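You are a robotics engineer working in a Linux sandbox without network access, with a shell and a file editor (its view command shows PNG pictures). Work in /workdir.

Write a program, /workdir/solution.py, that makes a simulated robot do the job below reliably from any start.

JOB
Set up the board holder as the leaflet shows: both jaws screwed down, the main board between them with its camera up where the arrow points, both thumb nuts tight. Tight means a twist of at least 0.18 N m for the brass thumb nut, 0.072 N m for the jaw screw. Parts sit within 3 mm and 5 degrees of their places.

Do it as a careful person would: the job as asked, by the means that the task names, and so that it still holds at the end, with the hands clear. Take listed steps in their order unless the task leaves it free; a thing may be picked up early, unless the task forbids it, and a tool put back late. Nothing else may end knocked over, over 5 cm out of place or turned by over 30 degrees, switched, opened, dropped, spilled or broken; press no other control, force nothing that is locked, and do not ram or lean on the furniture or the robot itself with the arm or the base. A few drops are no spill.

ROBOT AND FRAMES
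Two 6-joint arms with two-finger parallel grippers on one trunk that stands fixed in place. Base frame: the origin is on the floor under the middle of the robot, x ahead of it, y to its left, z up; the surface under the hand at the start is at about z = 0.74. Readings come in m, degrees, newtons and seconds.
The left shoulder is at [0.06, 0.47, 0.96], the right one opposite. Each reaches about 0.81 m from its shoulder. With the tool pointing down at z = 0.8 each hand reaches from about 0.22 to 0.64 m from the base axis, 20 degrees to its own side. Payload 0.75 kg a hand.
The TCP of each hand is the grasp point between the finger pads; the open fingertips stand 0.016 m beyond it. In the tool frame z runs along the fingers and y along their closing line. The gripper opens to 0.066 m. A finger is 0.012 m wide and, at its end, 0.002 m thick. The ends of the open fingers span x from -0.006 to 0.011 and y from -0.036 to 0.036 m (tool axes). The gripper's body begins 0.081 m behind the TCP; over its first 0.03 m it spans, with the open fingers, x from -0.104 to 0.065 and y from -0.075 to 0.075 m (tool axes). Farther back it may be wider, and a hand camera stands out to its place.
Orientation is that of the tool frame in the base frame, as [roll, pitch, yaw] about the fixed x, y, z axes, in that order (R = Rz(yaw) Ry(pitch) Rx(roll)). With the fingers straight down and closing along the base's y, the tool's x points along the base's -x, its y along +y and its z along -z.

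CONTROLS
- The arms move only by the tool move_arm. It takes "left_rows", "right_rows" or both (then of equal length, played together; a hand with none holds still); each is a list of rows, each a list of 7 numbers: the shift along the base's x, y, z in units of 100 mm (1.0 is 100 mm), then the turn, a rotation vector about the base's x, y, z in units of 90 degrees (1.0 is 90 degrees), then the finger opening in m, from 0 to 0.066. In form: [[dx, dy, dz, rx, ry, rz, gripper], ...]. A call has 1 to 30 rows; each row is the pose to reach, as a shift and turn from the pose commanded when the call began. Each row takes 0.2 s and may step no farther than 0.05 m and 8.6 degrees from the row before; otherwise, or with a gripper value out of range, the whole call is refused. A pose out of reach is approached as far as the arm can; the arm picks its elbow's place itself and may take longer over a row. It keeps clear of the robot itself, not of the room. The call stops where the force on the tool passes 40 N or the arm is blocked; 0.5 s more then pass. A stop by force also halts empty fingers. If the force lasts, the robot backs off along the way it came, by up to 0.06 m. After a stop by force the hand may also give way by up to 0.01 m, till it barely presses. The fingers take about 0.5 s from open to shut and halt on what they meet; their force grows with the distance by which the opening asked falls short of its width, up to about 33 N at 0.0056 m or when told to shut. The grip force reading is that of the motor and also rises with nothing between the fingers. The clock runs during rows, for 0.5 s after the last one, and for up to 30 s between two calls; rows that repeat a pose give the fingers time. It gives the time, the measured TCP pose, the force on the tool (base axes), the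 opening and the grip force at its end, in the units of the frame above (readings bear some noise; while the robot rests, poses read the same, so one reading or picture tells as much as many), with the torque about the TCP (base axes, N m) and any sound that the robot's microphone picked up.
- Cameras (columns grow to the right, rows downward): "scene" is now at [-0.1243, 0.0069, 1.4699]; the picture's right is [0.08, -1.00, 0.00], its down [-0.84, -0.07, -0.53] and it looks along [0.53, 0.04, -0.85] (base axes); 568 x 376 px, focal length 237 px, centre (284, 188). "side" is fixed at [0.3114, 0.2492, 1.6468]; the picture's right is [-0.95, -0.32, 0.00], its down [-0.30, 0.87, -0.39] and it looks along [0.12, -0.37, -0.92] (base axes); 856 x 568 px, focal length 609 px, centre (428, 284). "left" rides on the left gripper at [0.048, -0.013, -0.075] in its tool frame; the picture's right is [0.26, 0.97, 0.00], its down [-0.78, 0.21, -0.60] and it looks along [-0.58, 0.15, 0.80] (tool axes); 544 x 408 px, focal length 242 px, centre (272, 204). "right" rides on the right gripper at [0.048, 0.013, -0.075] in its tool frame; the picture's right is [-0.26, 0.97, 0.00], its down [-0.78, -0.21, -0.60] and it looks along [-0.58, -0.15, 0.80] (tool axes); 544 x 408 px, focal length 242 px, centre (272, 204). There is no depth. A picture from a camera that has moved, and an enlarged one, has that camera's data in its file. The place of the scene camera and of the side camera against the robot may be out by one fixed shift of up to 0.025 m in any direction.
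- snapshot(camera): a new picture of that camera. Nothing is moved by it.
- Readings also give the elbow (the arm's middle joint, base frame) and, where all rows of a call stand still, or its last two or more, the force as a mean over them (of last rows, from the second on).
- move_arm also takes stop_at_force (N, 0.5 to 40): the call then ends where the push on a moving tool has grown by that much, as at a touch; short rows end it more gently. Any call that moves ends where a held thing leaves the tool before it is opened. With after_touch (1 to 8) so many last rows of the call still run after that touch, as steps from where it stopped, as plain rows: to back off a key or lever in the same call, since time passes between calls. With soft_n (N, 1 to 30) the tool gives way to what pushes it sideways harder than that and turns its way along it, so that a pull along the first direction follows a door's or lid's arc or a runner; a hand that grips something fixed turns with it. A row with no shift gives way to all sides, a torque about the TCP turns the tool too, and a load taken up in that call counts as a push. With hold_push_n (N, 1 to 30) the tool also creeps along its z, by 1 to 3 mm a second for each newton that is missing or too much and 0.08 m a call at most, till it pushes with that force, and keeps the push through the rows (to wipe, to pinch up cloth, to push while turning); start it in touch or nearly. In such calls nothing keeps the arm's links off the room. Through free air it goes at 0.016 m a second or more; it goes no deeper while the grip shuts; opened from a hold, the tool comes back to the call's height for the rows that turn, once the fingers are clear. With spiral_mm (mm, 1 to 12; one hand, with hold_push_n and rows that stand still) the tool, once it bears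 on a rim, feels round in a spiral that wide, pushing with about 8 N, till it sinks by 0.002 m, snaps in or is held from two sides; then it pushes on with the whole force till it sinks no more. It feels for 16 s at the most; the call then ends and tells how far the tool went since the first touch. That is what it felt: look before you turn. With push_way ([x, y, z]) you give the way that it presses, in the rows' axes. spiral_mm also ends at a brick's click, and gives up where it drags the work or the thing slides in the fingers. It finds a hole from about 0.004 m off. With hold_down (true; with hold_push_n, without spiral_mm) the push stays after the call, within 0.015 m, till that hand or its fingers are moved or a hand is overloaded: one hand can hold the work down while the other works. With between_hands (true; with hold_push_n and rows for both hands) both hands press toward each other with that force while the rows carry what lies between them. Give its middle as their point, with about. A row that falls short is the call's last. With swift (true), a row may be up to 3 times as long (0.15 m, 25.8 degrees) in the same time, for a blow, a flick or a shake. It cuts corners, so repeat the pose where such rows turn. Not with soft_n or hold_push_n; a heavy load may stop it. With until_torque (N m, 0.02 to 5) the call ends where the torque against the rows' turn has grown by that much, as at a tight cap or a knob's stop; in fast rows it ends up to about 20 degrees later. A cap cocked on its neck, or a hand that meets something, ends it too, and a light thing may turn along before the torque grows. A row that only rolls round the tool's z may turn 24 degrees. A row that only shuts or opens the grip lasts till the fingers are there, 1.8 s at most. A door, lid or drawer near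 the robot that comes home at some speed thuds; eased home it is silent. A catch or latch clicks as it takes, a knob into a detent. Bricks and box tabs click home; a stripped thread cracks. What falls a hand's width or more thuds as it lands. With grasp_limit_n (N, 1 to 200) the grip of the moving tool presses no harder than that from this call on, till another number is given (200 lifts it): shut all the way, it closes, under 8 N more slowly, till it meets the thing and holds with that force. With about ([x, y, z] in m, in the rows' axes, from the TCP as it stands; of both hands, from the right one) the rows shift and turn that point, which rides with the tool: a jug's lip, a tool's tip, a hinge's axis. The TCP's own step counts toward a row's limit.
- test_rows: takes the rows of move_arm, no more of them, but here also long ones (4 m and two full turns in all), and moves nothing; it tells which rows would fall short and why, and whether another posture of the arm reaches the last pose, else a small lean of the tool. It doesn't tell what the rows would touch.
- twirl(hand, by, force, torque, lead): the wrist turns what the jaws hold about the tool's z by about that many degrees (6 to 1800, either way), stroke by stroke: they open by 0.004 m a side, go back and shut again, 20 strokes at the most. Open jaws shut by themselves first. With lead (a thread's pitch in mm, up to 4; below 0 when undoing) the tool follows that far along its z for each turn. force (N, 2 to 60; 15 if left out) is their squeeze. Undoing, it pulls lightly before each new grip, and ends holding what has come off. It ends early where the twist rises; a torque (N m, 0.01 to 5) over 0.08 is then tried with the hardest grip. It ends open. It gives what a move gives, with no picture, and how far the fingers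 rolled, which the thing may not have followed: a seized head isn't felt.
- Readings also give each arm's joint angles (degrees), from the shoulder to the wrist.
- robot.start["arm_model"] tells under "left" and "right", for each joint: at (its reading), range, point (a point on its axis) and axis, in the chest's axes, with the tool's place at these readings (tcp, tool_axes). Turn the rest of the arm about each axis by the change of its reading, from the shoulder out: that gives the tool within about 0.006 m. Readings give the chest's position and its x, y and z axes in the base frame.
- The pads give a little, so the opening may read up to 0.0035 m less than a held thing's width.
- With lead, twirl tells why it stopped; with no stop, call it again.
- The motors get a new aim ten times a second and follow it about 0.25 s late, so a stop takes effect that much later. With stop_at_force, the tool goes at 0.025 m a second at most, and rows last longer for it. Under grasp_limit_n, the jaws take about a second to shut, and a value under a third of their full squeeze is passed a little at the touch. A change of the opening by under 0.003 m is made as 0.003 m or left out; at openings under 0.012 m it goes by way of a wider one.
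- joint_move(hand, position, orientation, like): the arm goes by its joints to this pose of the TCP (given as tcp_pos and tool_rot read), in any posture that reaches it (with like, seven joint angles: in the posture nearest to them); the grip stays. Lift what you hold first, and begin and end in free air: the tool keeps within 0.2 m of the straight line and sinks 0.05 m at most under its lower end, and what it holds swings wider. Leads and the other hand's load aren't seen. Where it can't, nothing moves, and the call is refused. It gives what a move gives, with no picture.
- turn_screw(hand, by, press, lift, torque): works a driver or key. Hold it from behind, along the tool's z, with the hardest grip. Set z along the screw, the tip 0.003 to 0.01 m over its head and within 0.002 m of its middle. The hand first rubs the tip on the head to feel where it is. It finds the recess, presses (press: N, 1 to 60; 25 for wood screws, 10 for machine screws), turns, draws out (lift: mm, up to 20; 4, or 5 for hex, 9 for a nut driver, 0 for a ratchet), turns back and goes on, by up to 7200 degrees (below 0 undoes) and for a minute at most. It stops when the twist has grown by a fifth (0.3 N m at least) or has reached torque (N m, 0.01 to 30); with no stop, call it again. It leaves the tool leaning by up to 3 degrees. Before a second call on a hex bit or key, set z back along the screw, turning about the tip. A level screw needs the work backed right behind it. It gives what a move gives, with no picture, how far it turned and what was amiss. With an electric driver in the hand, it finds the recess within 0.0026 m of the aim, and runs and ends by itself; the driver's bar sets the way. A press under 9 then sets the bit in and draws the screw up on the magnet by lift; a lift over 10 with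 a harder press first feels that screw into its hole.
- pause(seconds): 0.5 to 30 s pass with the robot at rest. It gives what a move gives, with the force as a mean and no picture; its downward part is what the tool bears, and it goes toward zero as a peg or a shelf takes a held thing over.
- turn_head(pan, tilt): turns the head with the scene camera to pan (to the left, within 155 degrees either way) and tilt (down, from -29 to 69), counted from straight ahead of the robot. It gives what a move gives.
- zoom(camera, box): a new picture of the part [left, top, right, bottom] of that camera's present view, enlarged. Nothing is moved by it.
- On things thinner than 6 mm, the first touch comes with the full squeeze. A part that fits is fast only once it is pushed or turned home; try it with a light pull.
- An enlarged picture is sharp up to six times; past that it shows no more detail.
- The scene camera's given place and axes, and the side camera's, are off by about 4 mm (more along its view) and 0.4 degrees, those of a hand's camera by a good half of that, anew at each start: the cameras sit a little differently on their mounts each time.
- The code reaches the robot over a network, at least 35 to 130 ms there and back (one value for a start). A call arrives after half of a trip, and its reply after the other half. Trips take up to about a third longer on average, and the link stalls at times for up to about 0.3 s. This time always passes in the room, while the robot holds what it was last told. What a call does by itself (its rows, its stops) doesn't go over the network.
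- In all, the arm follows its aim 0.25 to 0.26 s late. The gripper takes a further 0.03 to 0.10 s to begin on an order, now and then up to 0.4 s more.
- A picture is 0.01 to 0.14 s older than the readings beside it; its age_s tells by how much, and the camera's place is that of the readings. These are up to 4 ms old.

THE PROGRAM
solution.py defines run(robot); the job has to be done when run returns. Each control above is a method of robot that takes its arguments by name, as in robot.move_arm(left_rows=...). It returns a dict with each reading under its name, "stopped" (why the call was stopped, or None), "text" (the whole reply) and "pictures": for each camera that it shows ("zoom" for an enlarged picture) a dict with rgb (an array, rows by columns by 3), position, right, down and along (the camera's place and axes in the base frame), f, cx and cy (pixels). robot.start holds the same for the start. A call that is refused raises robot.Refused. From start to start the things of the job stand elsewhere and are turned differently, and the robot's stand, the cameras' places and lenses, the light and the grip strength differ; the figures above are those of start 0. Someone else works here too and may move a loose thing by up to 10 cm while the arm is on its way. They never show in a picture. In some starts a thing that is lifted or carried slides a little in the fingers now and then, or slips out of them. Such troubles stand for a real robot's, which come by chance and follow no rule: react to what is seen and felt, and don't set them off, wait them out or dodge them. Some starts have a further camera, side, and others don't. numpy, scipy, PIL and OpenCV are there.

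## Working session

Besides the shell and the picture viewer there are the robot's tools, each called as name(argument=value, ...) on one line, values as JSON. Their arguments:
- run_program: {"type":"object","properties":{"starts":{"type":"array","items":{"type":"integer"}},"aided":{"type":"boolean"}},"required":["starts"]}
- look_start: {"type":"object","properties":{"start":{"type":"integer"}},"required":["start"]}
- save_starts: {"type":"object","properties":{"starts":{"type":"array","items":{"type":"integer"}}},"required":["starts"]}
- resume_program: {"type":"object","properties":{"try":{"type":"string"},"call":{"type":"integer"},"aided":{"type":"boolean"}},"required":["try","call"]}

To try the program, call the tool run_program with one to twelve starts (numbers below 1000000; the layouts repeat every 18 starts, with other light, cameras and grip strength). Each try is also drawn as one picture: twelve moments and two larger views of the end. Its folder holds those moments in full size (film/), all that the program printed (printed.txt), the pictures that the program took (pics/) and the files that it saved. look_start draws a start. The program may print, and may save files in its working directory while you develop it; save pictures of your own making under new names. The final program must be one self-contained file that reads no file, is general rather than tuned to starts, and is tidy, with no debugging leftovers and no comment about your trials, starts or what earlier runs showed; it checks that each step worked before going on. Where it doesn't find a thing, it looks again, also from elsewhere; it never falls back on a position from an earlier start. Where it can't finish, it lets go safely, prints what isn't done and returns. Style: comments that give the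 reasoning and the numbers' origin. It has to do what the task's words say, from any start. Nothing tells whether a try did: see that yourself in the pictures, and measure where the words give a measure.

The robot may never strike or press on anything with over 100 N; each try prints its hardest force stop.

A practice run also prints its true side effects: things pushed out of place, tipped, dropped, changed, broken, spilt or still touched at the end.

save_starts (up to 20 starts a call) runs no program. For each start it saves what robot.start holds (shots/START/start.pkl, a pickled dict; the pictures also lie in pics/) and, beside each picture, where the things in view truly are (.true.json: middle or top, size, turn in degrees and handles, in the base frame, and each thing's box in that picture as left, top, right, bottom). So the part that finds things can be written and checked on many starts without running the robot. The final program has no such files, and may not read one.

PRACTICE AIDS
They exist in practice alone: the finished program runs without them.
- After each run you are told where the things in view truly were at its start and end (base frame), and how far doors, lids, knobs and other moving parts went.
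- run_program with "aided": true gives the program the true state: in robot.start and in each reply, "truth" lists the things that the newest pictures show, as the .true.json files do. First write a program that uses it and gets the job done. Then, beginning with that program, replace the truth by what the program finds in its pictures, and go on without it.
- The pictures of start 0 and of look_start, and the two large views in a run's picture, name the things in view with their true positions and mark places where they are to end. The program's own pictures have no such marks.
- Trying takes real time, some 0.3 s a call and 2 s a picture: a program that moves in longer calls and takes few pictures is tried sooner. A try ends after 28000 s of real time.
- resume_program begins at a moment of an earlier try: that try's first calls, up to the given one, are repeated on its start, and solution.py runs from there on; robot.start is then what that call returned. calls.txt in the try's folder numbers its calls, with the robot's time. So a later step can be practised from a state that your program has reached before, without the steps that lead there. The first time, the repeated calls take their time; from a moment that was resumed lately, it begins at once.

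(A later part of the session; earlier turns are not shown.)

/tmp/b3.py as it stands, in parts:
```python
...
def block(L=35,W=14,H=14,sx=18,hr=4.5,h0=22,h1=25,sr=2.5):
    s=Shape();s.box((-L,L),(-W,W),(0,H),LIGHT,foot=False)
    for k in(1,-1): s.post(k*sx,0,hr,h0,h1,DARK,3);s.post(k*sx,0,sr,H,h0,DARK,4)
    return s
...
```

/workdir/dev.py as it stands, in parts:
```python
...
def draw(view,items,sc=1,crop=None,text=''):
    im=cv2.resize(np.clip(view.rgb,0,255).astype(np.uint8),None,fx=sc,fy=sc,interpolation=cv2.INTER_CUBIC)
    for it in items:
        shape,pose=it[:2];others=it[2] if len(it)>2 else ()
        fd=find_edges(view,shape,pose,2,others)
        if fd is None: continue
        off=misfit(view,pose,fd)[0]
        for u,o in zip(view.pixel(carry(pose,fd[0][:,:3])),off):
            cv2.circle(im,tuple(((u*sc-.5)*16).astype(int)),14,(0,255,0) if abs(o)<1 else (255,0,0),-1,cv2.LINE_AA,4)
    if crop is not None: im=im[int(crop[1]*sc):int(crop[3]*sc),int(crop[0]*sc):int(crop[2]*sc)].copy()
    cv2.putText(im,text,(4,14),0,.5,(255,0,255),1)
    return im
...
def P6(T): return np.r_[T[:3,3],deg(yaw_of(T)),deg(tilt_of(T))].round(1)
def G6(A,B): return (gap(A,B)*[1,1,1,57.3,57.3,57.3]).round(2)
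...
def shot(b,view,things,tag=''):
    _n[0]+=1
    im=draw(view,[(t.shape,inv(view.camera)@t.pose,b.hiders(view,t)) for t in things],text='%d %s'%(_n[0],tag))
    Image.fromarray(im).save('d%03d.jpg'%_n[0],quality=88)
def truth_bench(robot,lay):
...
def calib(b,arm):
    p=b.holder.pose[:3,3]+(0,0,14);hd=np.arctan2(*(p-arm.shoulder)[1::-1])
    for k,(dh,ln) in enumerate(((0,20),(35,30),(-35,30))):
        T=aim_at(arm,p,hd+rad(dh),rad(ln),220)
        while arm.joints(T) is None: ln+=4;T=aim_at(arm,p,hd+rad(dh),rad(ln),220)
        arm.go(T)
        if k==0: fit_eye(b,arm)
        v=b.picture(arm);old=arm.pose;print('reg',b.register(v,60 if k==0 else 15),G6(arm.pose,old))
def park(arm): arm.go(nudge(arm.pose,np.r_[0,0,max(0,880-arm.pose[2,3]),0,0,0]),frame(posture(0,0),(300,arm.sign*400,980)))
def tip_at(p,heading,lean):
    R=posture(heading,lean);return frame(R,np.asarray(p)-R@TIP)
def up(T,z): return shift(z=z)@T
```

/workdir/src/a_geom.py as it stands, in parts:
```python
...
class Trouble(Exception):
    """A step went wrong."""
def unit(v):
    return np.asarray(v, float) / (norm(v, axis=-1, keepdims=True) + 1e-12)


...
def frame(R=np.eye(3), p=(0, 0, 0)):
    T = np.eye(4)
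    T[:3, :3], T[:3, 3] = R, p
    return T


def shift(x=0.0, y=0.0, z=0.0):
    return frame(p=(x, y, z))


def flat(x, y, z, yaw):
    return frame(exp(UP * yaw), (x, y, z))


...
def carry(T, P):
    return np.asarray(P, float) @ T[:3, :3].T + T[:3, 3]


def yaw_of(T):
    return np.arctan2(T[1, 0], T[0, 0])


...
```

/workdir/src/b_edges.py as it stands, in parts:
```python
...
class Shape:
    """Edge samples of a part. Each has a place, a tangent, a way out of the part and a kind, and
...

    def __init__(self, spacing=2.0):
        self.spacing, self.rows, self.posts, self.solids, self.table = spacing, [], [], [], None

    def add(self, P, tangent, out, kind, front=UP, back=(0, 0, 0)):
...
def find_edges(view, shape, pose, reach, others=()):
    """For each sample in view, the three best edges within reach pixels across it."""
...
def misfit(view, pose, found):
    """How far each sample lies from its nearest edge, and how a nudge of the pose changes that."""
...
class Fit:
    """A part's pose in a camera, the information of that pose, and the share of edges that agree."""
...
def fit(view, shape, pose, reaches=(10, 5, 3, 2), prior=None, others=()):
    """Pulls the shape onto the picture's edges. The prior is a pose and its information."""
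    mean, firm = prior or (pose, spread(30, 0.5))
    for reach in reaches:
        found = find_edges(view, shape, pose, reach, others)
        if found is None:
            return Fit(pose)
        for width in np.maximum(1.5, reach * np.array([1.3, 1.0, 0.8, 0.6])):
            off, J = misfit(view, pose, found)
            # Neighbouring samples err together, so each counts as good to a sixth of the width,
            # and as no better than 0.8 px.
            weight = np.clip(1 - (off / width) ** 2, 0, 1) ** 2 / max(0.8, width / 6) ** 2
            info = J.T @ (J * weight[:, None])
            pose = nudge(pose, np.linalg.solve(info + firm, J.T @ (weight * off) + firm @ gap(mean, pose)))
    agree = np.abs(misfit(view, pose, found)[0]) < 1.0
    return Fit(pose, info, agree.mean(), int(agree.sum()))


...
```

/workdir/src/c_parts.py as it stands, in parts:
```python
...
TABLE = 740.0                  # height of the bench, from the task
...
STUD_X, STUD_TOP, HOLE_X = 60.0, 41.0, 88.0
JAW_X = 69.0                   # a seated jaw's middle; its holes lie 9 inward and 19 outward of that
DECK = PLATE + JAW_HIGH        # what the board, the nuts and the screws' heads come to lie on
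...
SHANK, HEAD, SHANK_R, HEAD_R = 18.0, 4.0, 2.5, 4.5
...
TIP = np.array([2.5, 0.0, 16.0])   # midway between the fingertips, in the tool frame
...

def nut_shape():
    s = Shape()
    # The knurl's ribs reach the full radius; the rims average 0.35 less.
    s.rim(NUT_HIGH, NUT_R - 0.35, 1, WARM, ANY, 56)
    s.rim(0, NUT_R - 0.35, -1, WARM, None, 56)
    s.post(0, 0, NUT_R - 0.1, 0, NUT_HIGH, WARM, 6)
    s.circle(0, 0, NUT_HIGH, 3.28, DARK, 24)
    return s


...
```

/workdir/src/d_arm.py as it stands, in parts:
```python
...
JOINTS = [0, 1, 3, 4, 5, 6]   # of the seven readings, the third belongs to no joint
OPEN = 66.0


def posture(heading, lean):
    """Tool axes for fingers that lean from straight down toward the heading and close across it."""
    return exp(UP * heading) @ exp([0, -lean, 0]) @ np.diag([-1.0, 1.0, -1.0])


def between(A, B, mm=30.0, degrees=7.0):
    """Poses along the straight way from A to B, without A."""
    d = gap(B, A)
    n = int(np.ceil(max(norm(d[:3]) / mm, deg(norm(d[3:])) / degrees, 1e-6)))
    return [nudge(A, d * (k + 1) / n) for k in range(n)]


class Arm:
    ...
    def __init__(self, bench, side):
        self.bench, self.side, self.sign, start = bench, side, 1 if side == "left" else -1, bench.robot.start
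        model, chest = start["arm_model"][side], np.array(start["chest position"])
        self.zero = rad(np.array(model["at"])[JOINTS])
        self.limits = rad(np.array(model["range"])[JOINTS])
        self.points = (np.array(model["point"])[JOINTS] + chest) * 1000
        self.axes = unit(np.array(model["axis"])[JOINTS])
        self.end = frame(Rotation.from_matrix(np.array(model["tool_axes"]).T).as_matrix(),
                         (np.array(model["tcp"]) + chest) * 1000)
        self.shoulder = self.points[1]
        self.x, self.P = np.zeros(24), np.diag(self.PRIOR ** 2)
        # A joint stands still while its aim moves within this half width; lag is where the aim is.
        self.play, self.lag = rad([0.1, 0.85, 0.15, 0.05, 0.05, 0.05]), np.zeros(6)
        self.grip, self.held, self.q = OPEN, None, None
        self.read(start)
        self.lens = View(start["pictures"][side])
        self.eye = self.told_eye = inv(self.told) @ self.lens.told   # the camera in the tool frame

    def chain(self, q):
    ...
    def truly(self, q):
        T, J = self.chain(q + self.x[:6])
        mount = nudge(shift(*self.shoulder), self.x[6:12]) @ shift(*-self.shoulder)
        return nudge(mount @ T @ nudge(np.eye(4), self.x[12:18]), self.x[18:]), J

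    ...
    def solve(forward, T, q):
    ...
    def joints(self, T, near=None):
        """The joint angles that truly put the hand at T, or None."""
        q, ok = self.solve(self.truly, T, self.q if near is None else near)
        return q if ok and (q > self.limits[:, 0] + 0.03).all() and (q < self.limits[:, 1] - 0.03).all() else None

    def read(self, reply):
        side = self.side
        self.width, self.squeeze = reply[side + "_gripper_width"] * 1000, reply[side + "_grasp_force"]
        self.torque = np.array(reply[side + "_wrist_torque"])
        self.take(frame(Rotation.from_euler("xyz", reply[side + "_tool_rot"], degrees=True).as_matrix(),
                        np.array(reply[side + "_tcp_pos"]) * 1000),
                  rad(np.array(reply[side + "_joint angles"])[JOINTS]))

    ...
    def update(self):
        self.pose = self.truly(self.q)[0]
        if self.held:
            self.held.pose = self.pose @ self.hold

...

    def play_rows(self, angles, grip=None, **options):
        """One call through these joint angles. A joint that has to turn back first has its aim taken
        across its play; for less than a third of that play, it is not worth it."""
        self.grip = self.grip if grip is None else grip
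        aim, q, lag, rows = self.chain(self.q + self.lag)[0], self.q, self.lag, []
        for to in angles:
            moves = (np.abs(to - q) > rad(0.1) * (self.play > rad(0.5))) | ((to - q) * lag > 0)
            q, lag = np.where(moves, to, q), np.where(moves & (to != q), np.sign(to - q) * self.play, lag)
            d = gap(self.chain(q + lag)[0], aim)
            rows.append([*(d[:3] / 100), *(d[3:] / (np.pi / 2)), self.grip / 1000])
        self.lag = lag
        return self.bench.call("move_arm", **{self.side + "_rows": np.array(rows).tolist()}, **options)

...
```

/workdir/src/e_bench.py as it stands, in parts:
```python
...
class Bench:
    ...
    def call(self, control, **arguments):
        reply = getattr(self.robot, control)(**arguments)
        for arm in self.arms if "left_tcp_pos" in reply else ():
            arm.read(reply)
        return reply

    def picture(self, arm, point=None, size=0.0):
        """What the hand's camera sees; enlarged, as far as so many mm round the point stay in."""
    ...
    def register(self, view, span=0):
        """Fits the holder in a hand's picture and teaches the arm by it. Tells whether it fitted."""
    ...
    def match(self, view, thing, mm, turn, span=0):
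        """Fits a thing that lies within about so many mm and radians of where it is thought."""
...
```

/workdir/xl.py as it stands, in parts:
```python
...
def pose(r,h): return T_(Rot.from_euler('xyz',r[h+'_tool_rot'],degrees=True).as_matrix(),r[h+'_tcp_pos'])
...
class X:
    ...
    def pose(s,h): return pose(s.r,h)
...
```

View /tmp/a.png

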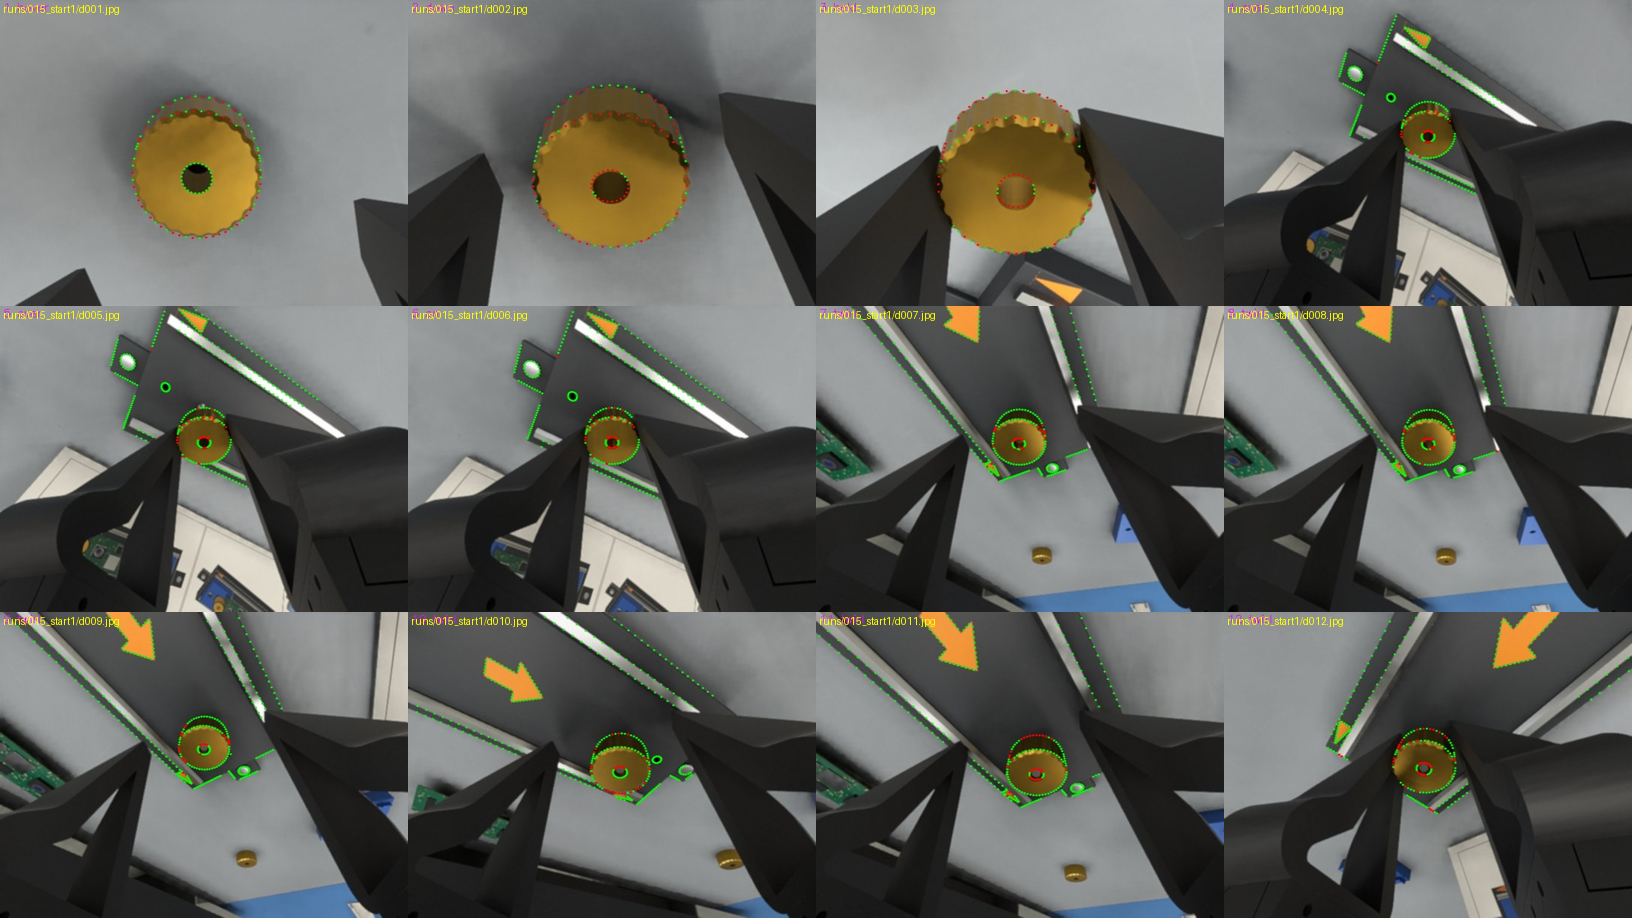

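```bash
cd /workdir; python3 - <<'E'
import pickle,numpy as np
np.set_printoptions(precision=2,suppress=True,linewidth=250,floatmode='fixed',sign=' ')
O=pickle.load(open('runs/013_start3/x.pkl','rb'))
for k in((0,'j',0),(0,'j',5)):
    r=O[k];print(k);print(r[:,:7].T);print((r[:,7:]-r[0,7:]).T.round(1))
E
```

```text
(0, 'j', 0)
[[ 0.06  0.12  0.18  0.24  0.30  0.36  0.42  0.48  0.42  0.36  0.30  0.24  0.18  0.12  0.06  0.00 -0.06 -0.12 -0.18 -0.24 -0.18 -0.12 -0.06  0.00  0.06  0.12  0.18  0.24]
 [-0.00 -0.02  0.06  0.16  0.19  0.27  0.39  0.43  0.43  0.44  0.46  0.44  0.43  0.38  0.35  0.26  0.14  0.14  0.01  0.02  0.01  0.01 -0.04 -0.05 -0.02  0.02  0.10  0.17]
 [ 0.01 -0.01  0.00  0.04  0.04  0.03  0.05  0.14  0.13  0.12  0.08  0.18  0.17  0.14  0.13  0.11  0.14  0.16  0.10  0.10  0.17  0.16  0.16  0.13  0.14  0.15  0.18  0.19]
 [ 0.04  0.14  0.19  0.15  0.23  0.27  0.33  0.17  0.21  0.26  0.33  0.15  0.20  0.33  0.39  0.43  0.46  0.47  0.61  0.66  0.52  0.57  0.59  0.67  0.68  0.79  0.76  0.77]
 [-0.00  0.01 -0.04 -0.11 -0.21 -0.19 -0.34 -0.37 -0.37 -0.38 -0.39 -0.31 -0.31 -0.35 -0.32 -0.26 -0.10 -0.17 -0.08 -0.08 -0.08 -0.08 -0.05  0.04 -0.12 -0.15 -0.21 -0.25]
 [ 0.05 -0.03  0.01  0.01  0.02 -0.01 -0.09  0.09  0.06  0.02 -0.02  0.17  0.12  0.03 -0.02 -0.04 -0.20 -0.23 -0.32 -0.36 -0.19 -0.23 -0.25 -0.30 -0.32 -0.34 -0.34 -0.37]
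 [-0.00 -0.02  0.08  0.21  0.40  0.37  0.67  0.72  0.73  0.74  0.76  0.60  0.59  0.49  0.44  0.32  0.18  0.32  0.32  0.33  0.33  0.32  0.26  0.27  0.59  0.64  0.76  0.84]]
[[ 0.00  0.00 -0.80 -1.50 -1.90 -2.70 -3.50 -3.80 -3.90 -4.00 -4.20 -4.20 -4.20 -3.80 -3.60 -3.00 -2.00 -1.90 -1.10 -1.20 -1.20 -1.20 -0.90 -1.00 -1.00 -1.60 -2.20 -2.70]
 [ 0.00  0.20  0.00 -0.70 -0.50 -1.10 -1.70 -1.90 -1.90 -1.90 -1.90 -1.90 -1.80 -1.20 -0.90 -0.30  0.20  0.30  1.30  1.30  1.40  1.50  1.80  1.90  1.90  2.00  1.40  1.00]
 [ 0.00 -0.30 -0.80 -1.00 -1.60 -1.70 -2.20 -2.40 -2.50 -2.70 -2.70 -2.90 -3.10 -3.40 -3.60 -3.60 -3.90 -4.10 -4.30 -4.50 -4.70 -4.80 -4.90 -5.00 -5.20 -6.00 -6.10 -6.30]]
(0, 'j', 5)
[[ 0.10  0.20  0.30  0.40  0.50  0.60  0.70  0.80  0.70  0.60  0.50  0.40  0.30  0.20  0.10  0.00 -0.10 -0.20 -0.30 -0.40 -0.30 -0.20 -0.10  0.00  0.10  0.20  0.30  0.40]
 [ 0.01  0.00  0.00 -0.03 -0.03 -0.03 -0.03 -0.03 -0.04 -0.03 -0.03  0.00 -0.00  0.00  0.00 -0.02 -0.02 -0.02 -0.02 -0.02 -0.02 -0.03 -0.03 -0.03 -0.03  0.02  0.01  0.01]
 [ 0.05  0.01 -0.02 -0.04 -0.03  0.00  0.00  0.01 -0.01 -0.03 -0.02 -0.02 -0.04 -0.06 -0.06 -0.02 -0.03 -0.03 -0.03 -0.01 -0.01  0.01  0.01  0.01  0.01 -0.04 -0.02 -0.02]
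 [-0.07  0.06  0.14  0.22  0.22  0.12  0.12  0.12  0.17  0.20  0.21  0.21  0.25  0.29  0.29  0.21  0.21  0.21  0.21  0.16  0.16  0.12  0.12  0.12  0.12 -0.03 -0.05 -0.05]
 [ 0.06  0.06  0.06  0.19  0.19  0.19  0.19  0.19  0.19  0.19  0.19  0.02  0.03  0.02  0.02 -0.07 -0.07 -0.07 -0.07 -0.08 -0.08 -0.07 -0.07 -0.07 -0.07 -0.03 -0.02 -0.02]
 [ 0.12  0.03 -0.02  0.02  0.01  0.17  0.17  0.16  0.14  0.12  0.11  0.11  0.09  0.07  0.07  0.21  0.22  0.22  0.22  0.25  0.25  0.27  0.27  0.27  0.27  0.67  0.57  0.57]
 [-0.12 -0.13 -0.13  0.19  0.19  0.20  0.20  0.20  0.19  0.20  0.20  0.34  0.33  0.34  0.34 -0.06 -0.06 -0.06 -0.06 -0.05 -0.05 -0.06 -0.06 -0.06 -0.06  0.04  0.02  0.02]]
[[ 0.00 -0.10 -0.20 -0.40 -0.40 -0.50 -0.50 -0.50 -0.50 -0.60 -0.60 -0.60 -0.60 -0.70 -0.70 -0.40 -0.40 -0.40 -0.40 -0.40 -0.40 -0.30 -0.30 -0.30 -0.30 -1.00 -0.70 -0.70]
 [ 0.00  0.20  0.30  0.70  0.70  0.80  0.80  0.80  0.90  0.90  0.90  0.90  1.00  1.00  1.00  1.50  1.50  1.50  1.50  1.40  1.40  1.40  1.40  1.40  1.40  1.30  1.10  1.10]
 [ 0.00 -0.30 -0.40 -0.70 -0.80 -0.80 -0.80 -0.90 -0.90 -0.90 -1.00 -1.00 -1.00 -1.00 -1.00 -1.20 -1.10 -1.10 -1.10 -1.00 -1.00 -1.00 -1.00 -1.00 -1.00 -0.10  0.00  0.00]]
```

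```bash
cd /workdir; cat > solution.py <<'E'
exec(open('/workdir/dev.py').read())
def run(robot):
    b=Bench(robot);rng=np.random.default_rng(int(abs(robot.start['left_tcp_pos'][0])*1e4));out=[]
    for p,hd,ln in(((330,200,850),-45,0),((420,130,850),-40,15),((470,100,850),-30,0),((520,150,850),-35,45)):
        for a in b.arms: a.go(frame(posture(rad(hd)*a.sign,rad(ln)),np.array(p)*(1,a.sign,1)))
        home=[a.pose[:3,3].copy() for a in b.arms];rec=[[a.q.copy(),a.told.copy(),np.zeros(6)] for a in b.arms];out.append([rec]);d=[np.zeros(3)]*2
        for i in range(70):
            kw={};rec=[]
            for k,a in enumerate(b.arms):
                if rng.random()<.5 or i==0: d[k]=unit(rng.normal(size=3)*(1,1,1.5)+(home[k]-a.pose[:3,3])/12)
                s=d[k]*rng.choice([.7,1.5,3,6]);J=a.chain(a.q)[1];dq=np.linalg.solve(J,np.r_[s,0,0,0])
                if dq[1]*a.lag[1]<0: dq[1]-=2*a.lag[1];a.lag[1]*=-1
                row=gap(a.chain(a.q+dq)[0],a.chain(a.q)[0]);kw[a.side+'_rows']=[[*(row[:3]/100),*(row[3:]/(np.pi/2)),.066]];rec.append(dq)
            b.call('move_arm',**kw);out[-1].append([[a.q.copy(),a.told.copy(),dq] for a,dq in zip(b.arms,rec)])
    pickle.dump(dict(out=out,J=[[a.chain(o[5][k][0])[1] for k,a in enumerate(b.arms)] for o in out]),open('x.pkl','wb'))
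E
```

```text
(no output)
```

run_program(starts=[3,15])

```text
start 3: the program ran to its end; ended at 261 s after 288 calls; force stops 0; side effects: none; picture: runs/016_start3/film.png
truly, at the start (base frame, m): blue holder jaw middle [0.68, 0.22, 0.748], turned -173.0 degrees; blue holder jaw middle [0.567, -0.173, 0.748], turned 8.0 degrees; green main board middle [0.34, 0.035, 0.742], turned -87.0 degrees; jaw screw middle [0.47, 0.255, 0.755], turned -90.0 degrees; jaw screw middle [0.47, 0.219, 0.755], turned -90.0 degrees; brass thumb nut middle [0.384, -0.058, 0.746], turned 87.0 degrees; brass thumb nut middle [0.331, -0.143, 0.746], turned -77.0 degrees; stubby screwdriver middle [0.359, 0.159, 0.756], turned -71.0 degrees
truly, at the end (base frame, m): blue holder jaw middle [0.68, 0.22, 0.748], turned -173.0 degrees; blue holder jaw middle [0.567, -0.173, 0.748], turned 8.0 degrees; green main board middle [0.34, 0.035, 0.742], turned -87.0 degrees; jaw screw middle [0.47, 0.255, 0.755], turned -90.0 degrees; jaw screw middle [0.47, 0.219, 0.755], turned -90.0 degrees; brass thumb nut middle [0.384, -0.058, 0.746], turned 87.0 degrees; brass thumb nut middle [0.331, -0.143, 0.746], turned -77.0 degrees; stubby screwdriver middle [0.359, 0.159, 0.756], turned -71.0 degrees; leaflet middle [0.758, -0.103, 0.873], turned -93.0 degrees

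start 15: the program ran to its end; ended at 245 s after 288 calls; force stops 0; side effects: none; picture: runs/016_start15/film.png
truly, at the start (base frame, m): blue holder jaw middle [0.625, 0.121, 0.748], turned -156.0 degrees; blue holder jaw middle [0.59, -0.319, 0.748], turned -2.0 degrees; green main board middle [0.453, -0.169, 0.742], turned -121.0 degrees; jaw screw middle [0.52, 0.155, 0.755], turned -90.0 degrees; jaw screw middle [0.52, 0.119, 0.755], turned -90.0 degrees; brass thumb nut middle [0.46, -0.258, 0.746], turned -113.0 degrees; brass thumb nut middle [0.393, -0.279, 0.746], turned -65.0 degrees; stubby screwdriver middle [0.437, 0.108, 0.756], turned -98.0 degrees
truly, at the end (base frame, m): blue holder jaw middle [0.625, 0.121, 0.748], turned -156.0 degrees; blue holder jaw middle [0.59, -0.319, 0.748], turned -2.0 degrees; green main board middle [0.453, -0.169, 0.742], turned -121.0 degrees; jaw screw middle [0.52, 0.155, 0.755], turned -90.0 degrees; jaw screw middle [0.52, 0.119, 0.755], turned -90.0 degrees; brass thumb nut middle [0.46, -0.258, 0.746], turned -113.0 degrees; brass thumb nut middle [0.393, -0.279, 0.746], turned -65.0 degrees; stubby screwdriver middle [0.437, 0.108, 0.756], turned -98.0 degrees; leaflet middle [0.874, -0.035, 0.873], turned -78.0 degrees
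```

```bash
cd /workdir; cat > /tmp/hy.py <<'E'
import pickle,numpy as np
from scipy.optimize import least_squares
np.set_printoptions(precision=2,suppress=True,linewidth=250,floatmode='fixed',sign=' ')
def sim(c,w,g=1):
    s=0;y=[]
    for d in c:
        n=np.clip(s+d,-w,w);y.append(d-(n-s));s=n
    return np.array(y)
for st in(3,15):
  D=pickle.load(open(f'runs/016_start{st}/x.pkl','rb'))
  for o,Js in zip(D['out'],D['J']):
    for k in(0,1):
        q=np.degrees([r[k][0] for r in o]);c=np.degrees([r[k][2] for r in o])[1:];dq=np.diff(q,axis=0);W=[];R=[]
        for j in range(6):
            ws=np.arange(0,1.3,.02);e=[np.mean((sim(c[:,j],w)-dq[:,j])[4:]**2) for w in ws];w=ws[np.argmin(e)];W.append(w);R.append((dq[:,j]-sim(c[:,j],w))[4:])
        R=np.array(R).T;X=np.radians(R)@Js[k].T
        print(st,k,'play',np.array(W),'res',R.std(0),'cart',X.std(0)[:3],'mean',X.mean(0)[:3],'ac',np.array([np.corrcoef(X[1:,i],X[:-1,i])[0,1] for i in range(3)]))
E
python3 /tmp/hy.py
```

```text
3 0 play [ 0.14  0.78  0.24  0.00  0.06  0.16] res [ 0.07  0.10  0.11  0.07  0.14  0.14] cart [ 0.59  0.56  0.72] mean [-0.02  0.02  0.01] ac [-0.21  0.06 -0.06]
3 1 play [ 0.22  0.74  0.32  0.02  0.14  0.18] res [ 0.07  0.12  0.15  0.07  0.16  0.14] cart [ 0.58  0.51  0.74] mean [-0.04 -0.02  0.01] ac [-0.13  0.00 -0.13]
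3 0 play [ 0.16  0.90  0.40  0.06  0.22  0.18] res [ 0.05  0.10  0.22  0.12  0.20  0.13] cart [ 0.60  0.59  1.07] mean [-0.01  0.03  0.03] ac [-0.13 -0.28 -0.12]
3 1 play [ 0.18  0.82  0.32  0.14  0.16  0.16] res [ 0.05  0.11  0.15  0.10  0.20  0.13] cart [ 0.59  0.56  1.06] mean [-0.02  0.00  0.03] ac [-0.09  0.15 -0.01]
3 0 play [ 0.16  1.18  0.46  0.00  0.20  0.16] res [ 0.06  0.14  0.34  0.05  0.33  0.07] cart [ 0.70  0.59  1.58] mean [-0.03  0.03  0.04] ac [-0.17 -0.23  0.14]
3 1 play [ 0.20  1.08  0.40  0.04  0.14  0.14] res [ 0.05  0.16  0.32  0.04  0.21  0.07] cart [ 0.78  0.69  1.38] mean [ 0.00 -0.03  0.00] ac [-0.24 -0.20 -0.12]
3 0 play [ 0.22  0.86  0.52  1.28  0.22  1.28] res [  0.08   0.10   0.16  19.40   0.34  19.41] cart [ 0.67  2.13  1.49] mean [-0.09 -0.24  0.17] ac [-0.12  0.23  0.10]
3 1 play [ 0.24  0.84  0.52  1.28  0.00  1.28] res [ 0.05  0.10  0.18  2.45  0.24  2.54] cart [ 0.74  0.74  1.02] mean [-0.07 -0.05  0.02] ac [-0.10 -0.13 -0.40]
15 0 play [ 0.14  0.74  0.50  0.04  0.18  0.08] res [ 0.07  0.10  0.11  0.06  0.13  0.14] cart [ 0.53  0.51  0.61] mean [-0.02  0.01 -0.01] ac [-0.06 -0.12 -0.29]
15 1 play [ 0.18  0.78  0.42  0.02  0.10  0.18] res [ 0.07  0.12  0.14  0.06  0.21  0.12] cart [ 0.59  0.61  0.74] mean [-0.03 -0.04 -0.04] ac [-0.23 -0.04 -0.40]
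15 0 play [ 0.16  0.88  0.52  0.06  0.22  0.10] res [ 0.06  0.09  0.10  0.12  0.16  0.19] cart [ 0.47  0.58  0.78] mean [ 0.02 -0.01  0.04] ac [-0.08 -0.15 -0.25]
15 1 play [ 0.20  0.92  0.36  0.06  0.18  0.20] res [ 0.07  0.09  0.18  0.15  0.20  0.24] cart [ 0.54  0.55  0.85] mean [-0.07 -0.05  0.01] ac [-0.12 -0.13 -0.19]
15 0 play [ 0.18  1.22  0.62  0.00  0.36  0.14] res [ 0.04  0.16  0.31  0.04  0.28  0.05] cart [ 0.59  0.56  1.26] mean [-0.01  0.04 -0.00] ac [ 0.09 -0.15  0.20]
15 1 play [ 0.18  1.06  0.52  0.02  0.16  0.16] res [ 0.05  0.12  0.27  0.04  0.21  0.08] cart [ 0.62  0.61  1.10] mean [-0.03 -0.02  0.05] ac [-0.28 -0.34 -0.17]
15 0 play [ 0.20  0.88  0.52  1.06  0.20  1.06] res [ 0.07  0.09  0.14  2.58  0.16  2.65] cart [ 0.59  0.70  0.80] mean [-0.05  0.01 -0.04] ac [-0.31 -0.20 -0.22]
15 1 play [ 0.20  0.88  0.44  1.12  0.06  1.14] res [ 0.05  0.08  0.14  2.23  0.19  2.31] cart [ 0.74  0.52  0.97] mean [-0.00 -0.04  0.02] ac [-0.19 -0.09 -0.10]
```

```bash
cd /workdir; python3 - <<'E'
s=open('/workdir/src/d_arm.py').read()
a=s.index('    def play_rows');
s=s[:a]+'''    def play(self, q):
        """Friction holds a joint still while its aim moves within this half width, as measured by
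        small steps to and fro. The shoulder's grows with the load, that is with the reach."""
        reach = norm((carry(self.chain(q)[0], WRIST) - self.shoulder)[:2])
        return rad([0.17, 0.00195 * reach, 0.4, 0.05, 0.15, 0.13])

    def send(self, aims, grips, **options):
        start, rows = self.chain(self.goal + self.lag)[0], []
        for aim, grip in zip(aims, np.broadcast_to(self.grip if grips is None else grips, len(aims))):
            d = gap(self.chain(aim)[0], start)
            rows.append([*(d[:3] / 100), *(d[3:] / (np.pi / 2)), grip / 1000])
        self.grip = grip
        return self.bench.call("move_arm", **{self.side + "_rows": np.array(rows).tolist()}, **options)

    def drive(self, angles, grips=None, pressing=False, **options):
        """One call through these joint angles. A joint that turns back has its aim taken across its
        play. In free air the move starts from where the arm is; when pressing, from where it was
        last sent, since what it falls short by is then the push."""
        if not pressing:
            self.goal = self.q
        q, lag, aims = self.goal, self.lag, []
        for to in angles:
            moves = ((to - q) * lag > 0) | (np.abs(to - q) > rad([0.03, 0.08, 0.1, 0.1, 0.1, 0.1]))
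            q, lag = np.where(moves, to, q), np.where(moves, np.sign(to - q) * self.play(to), lag)
            aims.append(q + lag)
        reply = self.send(aims, grips, **options)
        self.goal, self.lag = (self.q, 0 * lag) if reply["stopped"] else (q, lag)
        return reply

    def pinch(self, grip, **options):
        """Only the fingers move; such a row lasts till they are there."""
        return self.send([self.goal + self.lag], grip, **options)

    def ease(self):
        """Takes the push away, so that the hand doesn't spring when it lets go."""
        self.send([self.q], None)
        self.goal, self.lag = self.q, 0 * self.lag

    def follow(self, poses, grips=None, pressing=False, **options):
        angles, q = [], self.q
        for T in poses:
            q = self.joints(T, q)
            if q is None:
                raise Trouble("a pose is out of the %s arm's reach" % self.side)
            angles.append(q)
        for k in range(0, len(angles), 30):
            part = grips if np.ndim(grips) == 0 else grips[k:k + 30]
            reply = self.drive(angles[k:k + 30], part, pressing or k > 0, **options)
            if reply["stopped"]:
                break
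        return reply

    def go(self, *stations, grip=None, pressing=False, **options):
        poses = [self.truly(self.goal)[0] if pressing else self.pose]
        for T in stations:
            poses += between(poses[-1], T)
        return self.follow(poses[1:], grip, pressing, **options)

    def creep(self, T, point):
        """A short step that brings this point of the tool to where T has it. Turns of under half a
        degree are left out, as they only stir the joints."""
        if norm(gap(T, self.pose)[3:]) < rad(0.5):
            T = shift(*(carry(T, point) - carry(self.pose, point))) @ self.pose
        self.go(T)
'''
s=s.replace('''        # A joint stands still while its aim moves within this half width; lag is where the aim is.
        self.play, self.lag = rad([0.1, 0.85, 0.15, 0.05, 0.05, 0.05]), np.zeros(6)
''','')
s=s.replace('''        self.read(start)
''','''        self.read(start)
        self.goal, self.lag = self.q, np.zeros(6)   # the angles last asked for; the aim's lead on them
''')
s=s.replace("OPEN = 66.0\n","OPEN = 66.0\nWRIST = np.array([0.0, 0.0, -200.0])   # where the wrist's axes meet, in the tool frame\n")
open('/workdir/src/d_arm.py','w').write(s)
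s=open('/workdir/src/b_edges.py').read()
s=s.replace('''    agree = np.abs(misfit(view, pose, found)[0]) < 1.0
''','''    agree = np.abs(misfit(view, pose, found)[0]) < grain
''')
s=s.replace('''    for reach in reaches:
        found = find_edges(view, shape, pose, reach, others)
        if found is None:
            return Fit(pose)
        for width in np.maximum(1.5, reach * np.array([1.3, 1.0, 0.8, 0.6])):
            off, J = misfit(view, pose, found)
            # Neighbouring samples err together, so each counts as good to a sixth of the width,
            # and as no better than 0.8 px.
            weight = np.clip(1 - (off / width) ** 2, 0, 1) ** 2 / max(0.8, width / 6) ** 2
''','''    grain = max(1.0, shape.rough * view.f / norm(pose[:3, 3]))   # in pixels
    for reach in np.maximum(reaches, 2 * grain).round():
        found = find_edges(view, shape, pose, reach, others)
        if found is None:
            return Fit(pose)
        for width in np.maximum(1.5 * grain, reach * np.array([1.3, 1.0, 0.8, 0.6])):
            off, J = misfit(view, pose, found)
            # Neighbouring samples err together, so each counts for less than its own scatter says.
            weight = np.clip(1 - (off / width) ** 2, 0, 1) ** 2 / max(0.8 * grain, width / 6) ** 2
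''')
s=s.replace('''    def __init__(self, spacing=2.0):
        self.spacing, self.rows, self.posts, self.solids, self.table = spacing, [], [], [], None
''','''    def __init__(self, spacing=2.0, rough=0.25):
        self.spacing, self.rough = spacing, rough   # between samples; how far edges may stray
        self.rows, self.posts, self.solids, self.table = [], [], [], None
''')
open('/workdir/src/b_edges.py','w').write(s)
s=open('/workdir/src/c_parts.py').read()
s=s.replace('''def nut_shape():
    s = Shape()''','''def nut_shape():
    s = Shape(rough=0.5)''')
open('/workdir/src/c_parts.py','w').write(s)
s=open('/workdir/dev.py').read()
s=s.replace('''        fd=find_edges(view,shape,pose,2,others)''','''        gr=max(1,shape.rough*view.f/norm(pose[:3,3]));fd=find_edges(view,shape,pose,round(2*gr),others)''').replace("if abs(o)<1 else","if abs(o)<gr else")
s+='''
def txt(r): return [l for l in r['text'].split('\\n') if not l.startswith(('left','right','clock','chest','head'))]
def tru(b,arm,name): return [[round(c*1000) for c in t['centre']]+[t['yaw'],t['tilt']] for t in b.call('snapshot',camera=arm.side).get('truth',[]) if name in t['name']]
def xpick(b,arm,thing,G,opening,ref=None,size=90):
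    ref=ref or thing;rel=inv(ref.pose)@thing.pose;T=lambda z:up(thing.pose@G,z)
    arm.go(up(arm.pose,max(0,850-arm.pose[2,3])),T(90),T(40),grip=opening)
    v=b.picture(arm,ref.pose[:3,3],size);s=b.match(v,ref,(8,8,1),(.004,.004,.05),30);print(ref.name,s.share,G6(s.place,ref.pose));ref.pose=s.place;thing.pose=ref.pose@rel;shot(b,v,[ref,thing],'hover')
    arm.go(T(14));v=b.picture(arm,ref.pose[:3,3],size);s=b.match(v,ref,(1.5,1.5,1),(.004,.004,.01));print(ref.name,s.share,G6(s.place,ref.pose));ref.pose=s.place;thing.pose=ref.pose@rel
    for z in(7,3,0): arm.creep(T(z),TIP)
    print('at',G6(arm.pose,T(0)));hold=inv(arm.pose)@thing.pose
    arm.pinch(0);print('grip',arm.width,arm.squeeze);hold[1,3]=(inv(G))[1,3];arm.held,arm.hold=thing,hold
    arm.go(up(arm.pose,10));arm.go(up(arm.pose,40))
    v=b.picture(arm,thing.pose[:3,3],size*.7 if ref is thing else 40);s=b.match(v,thing,(1,1,1),(.03,.03,.01));print('held',s.share,G6(s.place,thing.pose));arm.hold=inv(arm.pose)@s.place;arm.update();shot(b,v,[thing],'held')
def xinsert(b,arm,goal,point,depth,push=3):
    t=arm.held;T=lambda z:up(goal,z)@inv(arm.hold);pt=carry(arm.hold,point);where=lambda:carry(inv(goal),carry(t.pose,point))-point
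    arm.go(T(40),T(14))
    for attempt in range(6):
        v=b.picture(arm);old=arm.pose;print('reg',b.register(v),G6(arm.pose,old))
        if attempt==0: shot(b,v,[b.holder,t],'over')
        for z in(7,4,2,1.5,1.5,1.5):
            arm.creep(T(z),pt);w=where()
            if z<3 and (norm(w[:2])<.5 or w[2]<.7): break
        arm.go(shift(0,0,-w[2]-depth-push)@shift(*(-w[:2]*0))@arm.pose);w2=where();print('try',w,w2)
        if w2[2]<-depth/2: return
        arm.go(T(12),pressing=True)
'''
open('/workdir/dev.py','w').write(s)
E
cat > solution.py <<'E'
exec(open('/workdir/dev.py').read())
def run(robot):
    b=truth_bench(robot,1);L,R=b.arms;park(R);calib(b,L);H=b.holder.pose
    jaw=max([t for t in b.things if t.name=='jaw'],key=lambda t:t.pose[1,3])
    xpick(b,L,jaw,tip_at((0,0,6),rad(180),0),66,size=110)
    goal=H@flat(-JAW_X,0,STUD_TOP,np.pi)
    xinsert(b,L,goal,np.array([-9,0,0.]),4)
    for z in(-14,-22,-27,-29): L.go(up(goal,z)@inv(L.hold),pressing=z==-29);print(z,P6(inv(H)@jaw.pose))
    L.ease();L.pinch(66);L.held=None;L.go(up(L.pose,30))
    v=b.picture(L);b.register(v);s=b.match(v,jaw,1,.02);jaw.pose=s.place;print('jaw',s.share,P6(inv(H)@jaw.pose),tru(b,L,'jaw'));shot(b,v,[b.holder,jaw],'seated')
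    screw=min([t for t in b.things if t.name=='screw'],key=lambda t:t.pose[1,3]);block=b.things[-1]
    screw.pose=block.pose@shift(18,0,4)
    xpick(b,L,screw,tip_at((0,0,SHANK-0.5),rad(45),0),22,block,100)
    goal=frame(screw.pose[:3,:3],carry(jaw.pose,(19,0,12)));goal=flat(*goal[:3,3],yaw_of(goal))
    xinsert(b,L,goal,np.zeros(3),4)
    for z in(-10,-14,-18):
        L.go(up(goal,z)@inv(L.hold),pressing=z<-10);v=b.picture(L);b.register(v);print(z,P6(inv(H)@screw.pose),tru(b,L,'screw'))
    shot(b,v,[b.holder,jaw,screw],'in')
    c=carry(H,(-HOLE_X,0,0));z=carry(L.pose,TIP)[2];L.held=None
    at=lambda h,z:tip_at((c[0],c[1],z),rad(h),0)
    h0=-45
    for i in range(14):
        r=L.follow([at(h,z-2) for h in np.linspace(h0,-135,int((h0+135)/8)+2)[1:]],pressing=True);tq=L.torque.copy();err=G6(L.pose,at(-135,z))
        print(i,txt(r),tq,err,L.width,tru(b,L,'screw'))
        L.ease();L.pinch(16);h0=45;z=max(z-.5,TABLE+DECK+.5)
        L.follow([at(h,z+2) for h in np.linspace(-135,h0,24)[1:]]);L.creep(at(h0,z),TIP);L.pinch(0)
        if i%4==0:v=b.picture(L,c+(0,0,28),60);shot(b,v,[],'turn')
E
```

```text
(no output)
```

run_program(starts=[1], aided=true)

```text
start 1: the program crashed; ended at 51 s after 64 calls; force stops 0; side effects: bh screw1 is still touched; picture: runs/017_start1/film.png
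truly, at the start (base frame, m): blue holder jaw middle [0.384, 0.107, 0.748], turned 154.0 degrees; blue holder jaw middle [0.445, -0.313, 0.748], turned 163.0 degrees; green main board middle [0.235, -0.072, 0.753], turned -100.0 degrees; jaw screw middle [0.32, 0.155, 0.755], turned -90.0 degrees; jaw screw middle [0.32, 0.119, 0.755], turned -90.0 degrees; brass thumb nut middle [0.291, -0.212, 0.746], turned -53.0 degrees; brass thumb nut middle [0.311, -0.34, 0.746], turned -107.0 degrees; stubby screwdriver middle [0.243, 0.171, 0.756], turned -58.0 degrees; leaflet middle [0.604, -0.029, 0.873], turned -99.0 degrees
truly, at the end (base frame, m): blue holder jaw middle [0.385, -0.008, 0.762], turned 90.0 degrees; blue holder jaw middle [0.445, -0.313, 0.748], turned 163.0 degrees; green main board middle [0.235, -0.072, 0.753], turned -100.0 degrees; jaw screw middle [0.32, 0.155, 0.755], turned -90.0 degrees; jaw screw middle [0.385, 0.01, 0.764], turned -95.0 degrees; brass thumb nut middle [0.291, -0.212, 0.746], turned -53.0 degrees; brass thumb nut middle [0.311, -0.34, 0.746], turned -107.0 degrees; leaflet middle [0.604, -0.029, 0.873], turned -99.0 degrees; stubby screwdriver middle [0.243, 0.171, 0.756], turned -58.0 degrees; yellow screwdriver middle [0.268, -0.785, 0.81], turned 137.0 degrees
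eld 0.9152542372881356 [ 0.63 -0.03  1.27  0.34  0.   -0.46]
reg True [-0.38  0.61  1.6  -0.04  0.13  0.26]
try [1.75 0.07 0.5 ] [ 0.05  0.9  -5.36]
-14 [-69.   -0.9  27.6 179.8   0.2]
-22 [-69.   -0.8  16.6 179.4   0.4]
-27 [ -68.6    0.2   16.4 -179.8    0.1]
-29 [ -69.    -0.3   14.9 -179.8    0.1]
jaw 0.6358974358974359 [-68.9  -0.7  15.3 179.9   0.6] [[385, -8, 762, 90.0, 0], [445, -313, 748, 163.0, 0], [320, 155, 755, -90.0, 0], [320, 119, 755, -90.0, 0]]
block 0.8723404255319149 [ 0.26  0.34  1.01 -0.02  0.09 -0.01]
block 0.8676470588235294 [-0.1   0.2   0.05 -0.01  0.03  0.03]
at [-1.41 -0.48  0.3  -0.33 -0.13 -0.38]
grip 7.8 29.0
held 0.8571428571428571 [ 1.46 -0.26  0.28 -0.62 -3.3  -0.  ]
reg True [ 0.19  0.75  0.11 -0.06 -0.04  0.13]
try [-0.95 -0.3   0.8 ] [-2.31 -1.23 -7.69]
-10 [-89.2  -0.8  13.6  -0.3   0.7] [[320, 155, 755, -90.0, 0], [385, 10, 765, -96.0, 0], [243, 171, 756, -58.0, 0], [268, -785, 810, 137.0, 92]]
-14 [-89.4  -0.9  12.5  -0.2   0.7] [[320, 155, 755, -90.0, 0], [385, 10, 764, -96.0, 0], [243, 171, 756, -58.0, 0], [268, -785, 810, 137.0, 92]]
-18 [-89.5  -1.   12.3   0.1   0.7] [[320, 155, 755, -90.0, 0], [385, 10, 764, -95.0, 0], [243, 171, 756, -58.0, 0], [268, -785, 810, 137.0, 92]]
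Traceback (most recent call last):
  File "solution.py", line 23, in run
    r=L.follow([at(h,z-2) for h in np.linspace(h0,-135,int((h0+135)/8)+2)[1:]],pressing=True);tq=L.torque.copy();err=G6(L.pose,at(-135,z))
  File "/workdir/src/d_arm.py", line 169, in follow
    reply = self.drive(angles[k:k + 30], part, pressing or k > 0, **options)
  File "/workdir/src/d_arm.py", line 147, in drive
    reply = self.send(aims, grips, **options)
  File "/workdir/src/d_arm.py", line 134, in send
    return self.bench.call("move_arm", **{self.side + "_rows": np.array(rows).tolist()}, **options)
           ~~~~~~~~~~~~~~~^^^^^^^^^^^^^^^^^^^^^^^^^^^^^^^^^^^^^^^^^^^^^^^^^^^^^^^^^^^^^^^^^^^^^^^^^
  File "/workdir/src/e_bench.py", line 17, in call
    reply = getattr(self.robot, control)(**arguments)
Refused: row 1 steps farther than a row can; nothing moved
```

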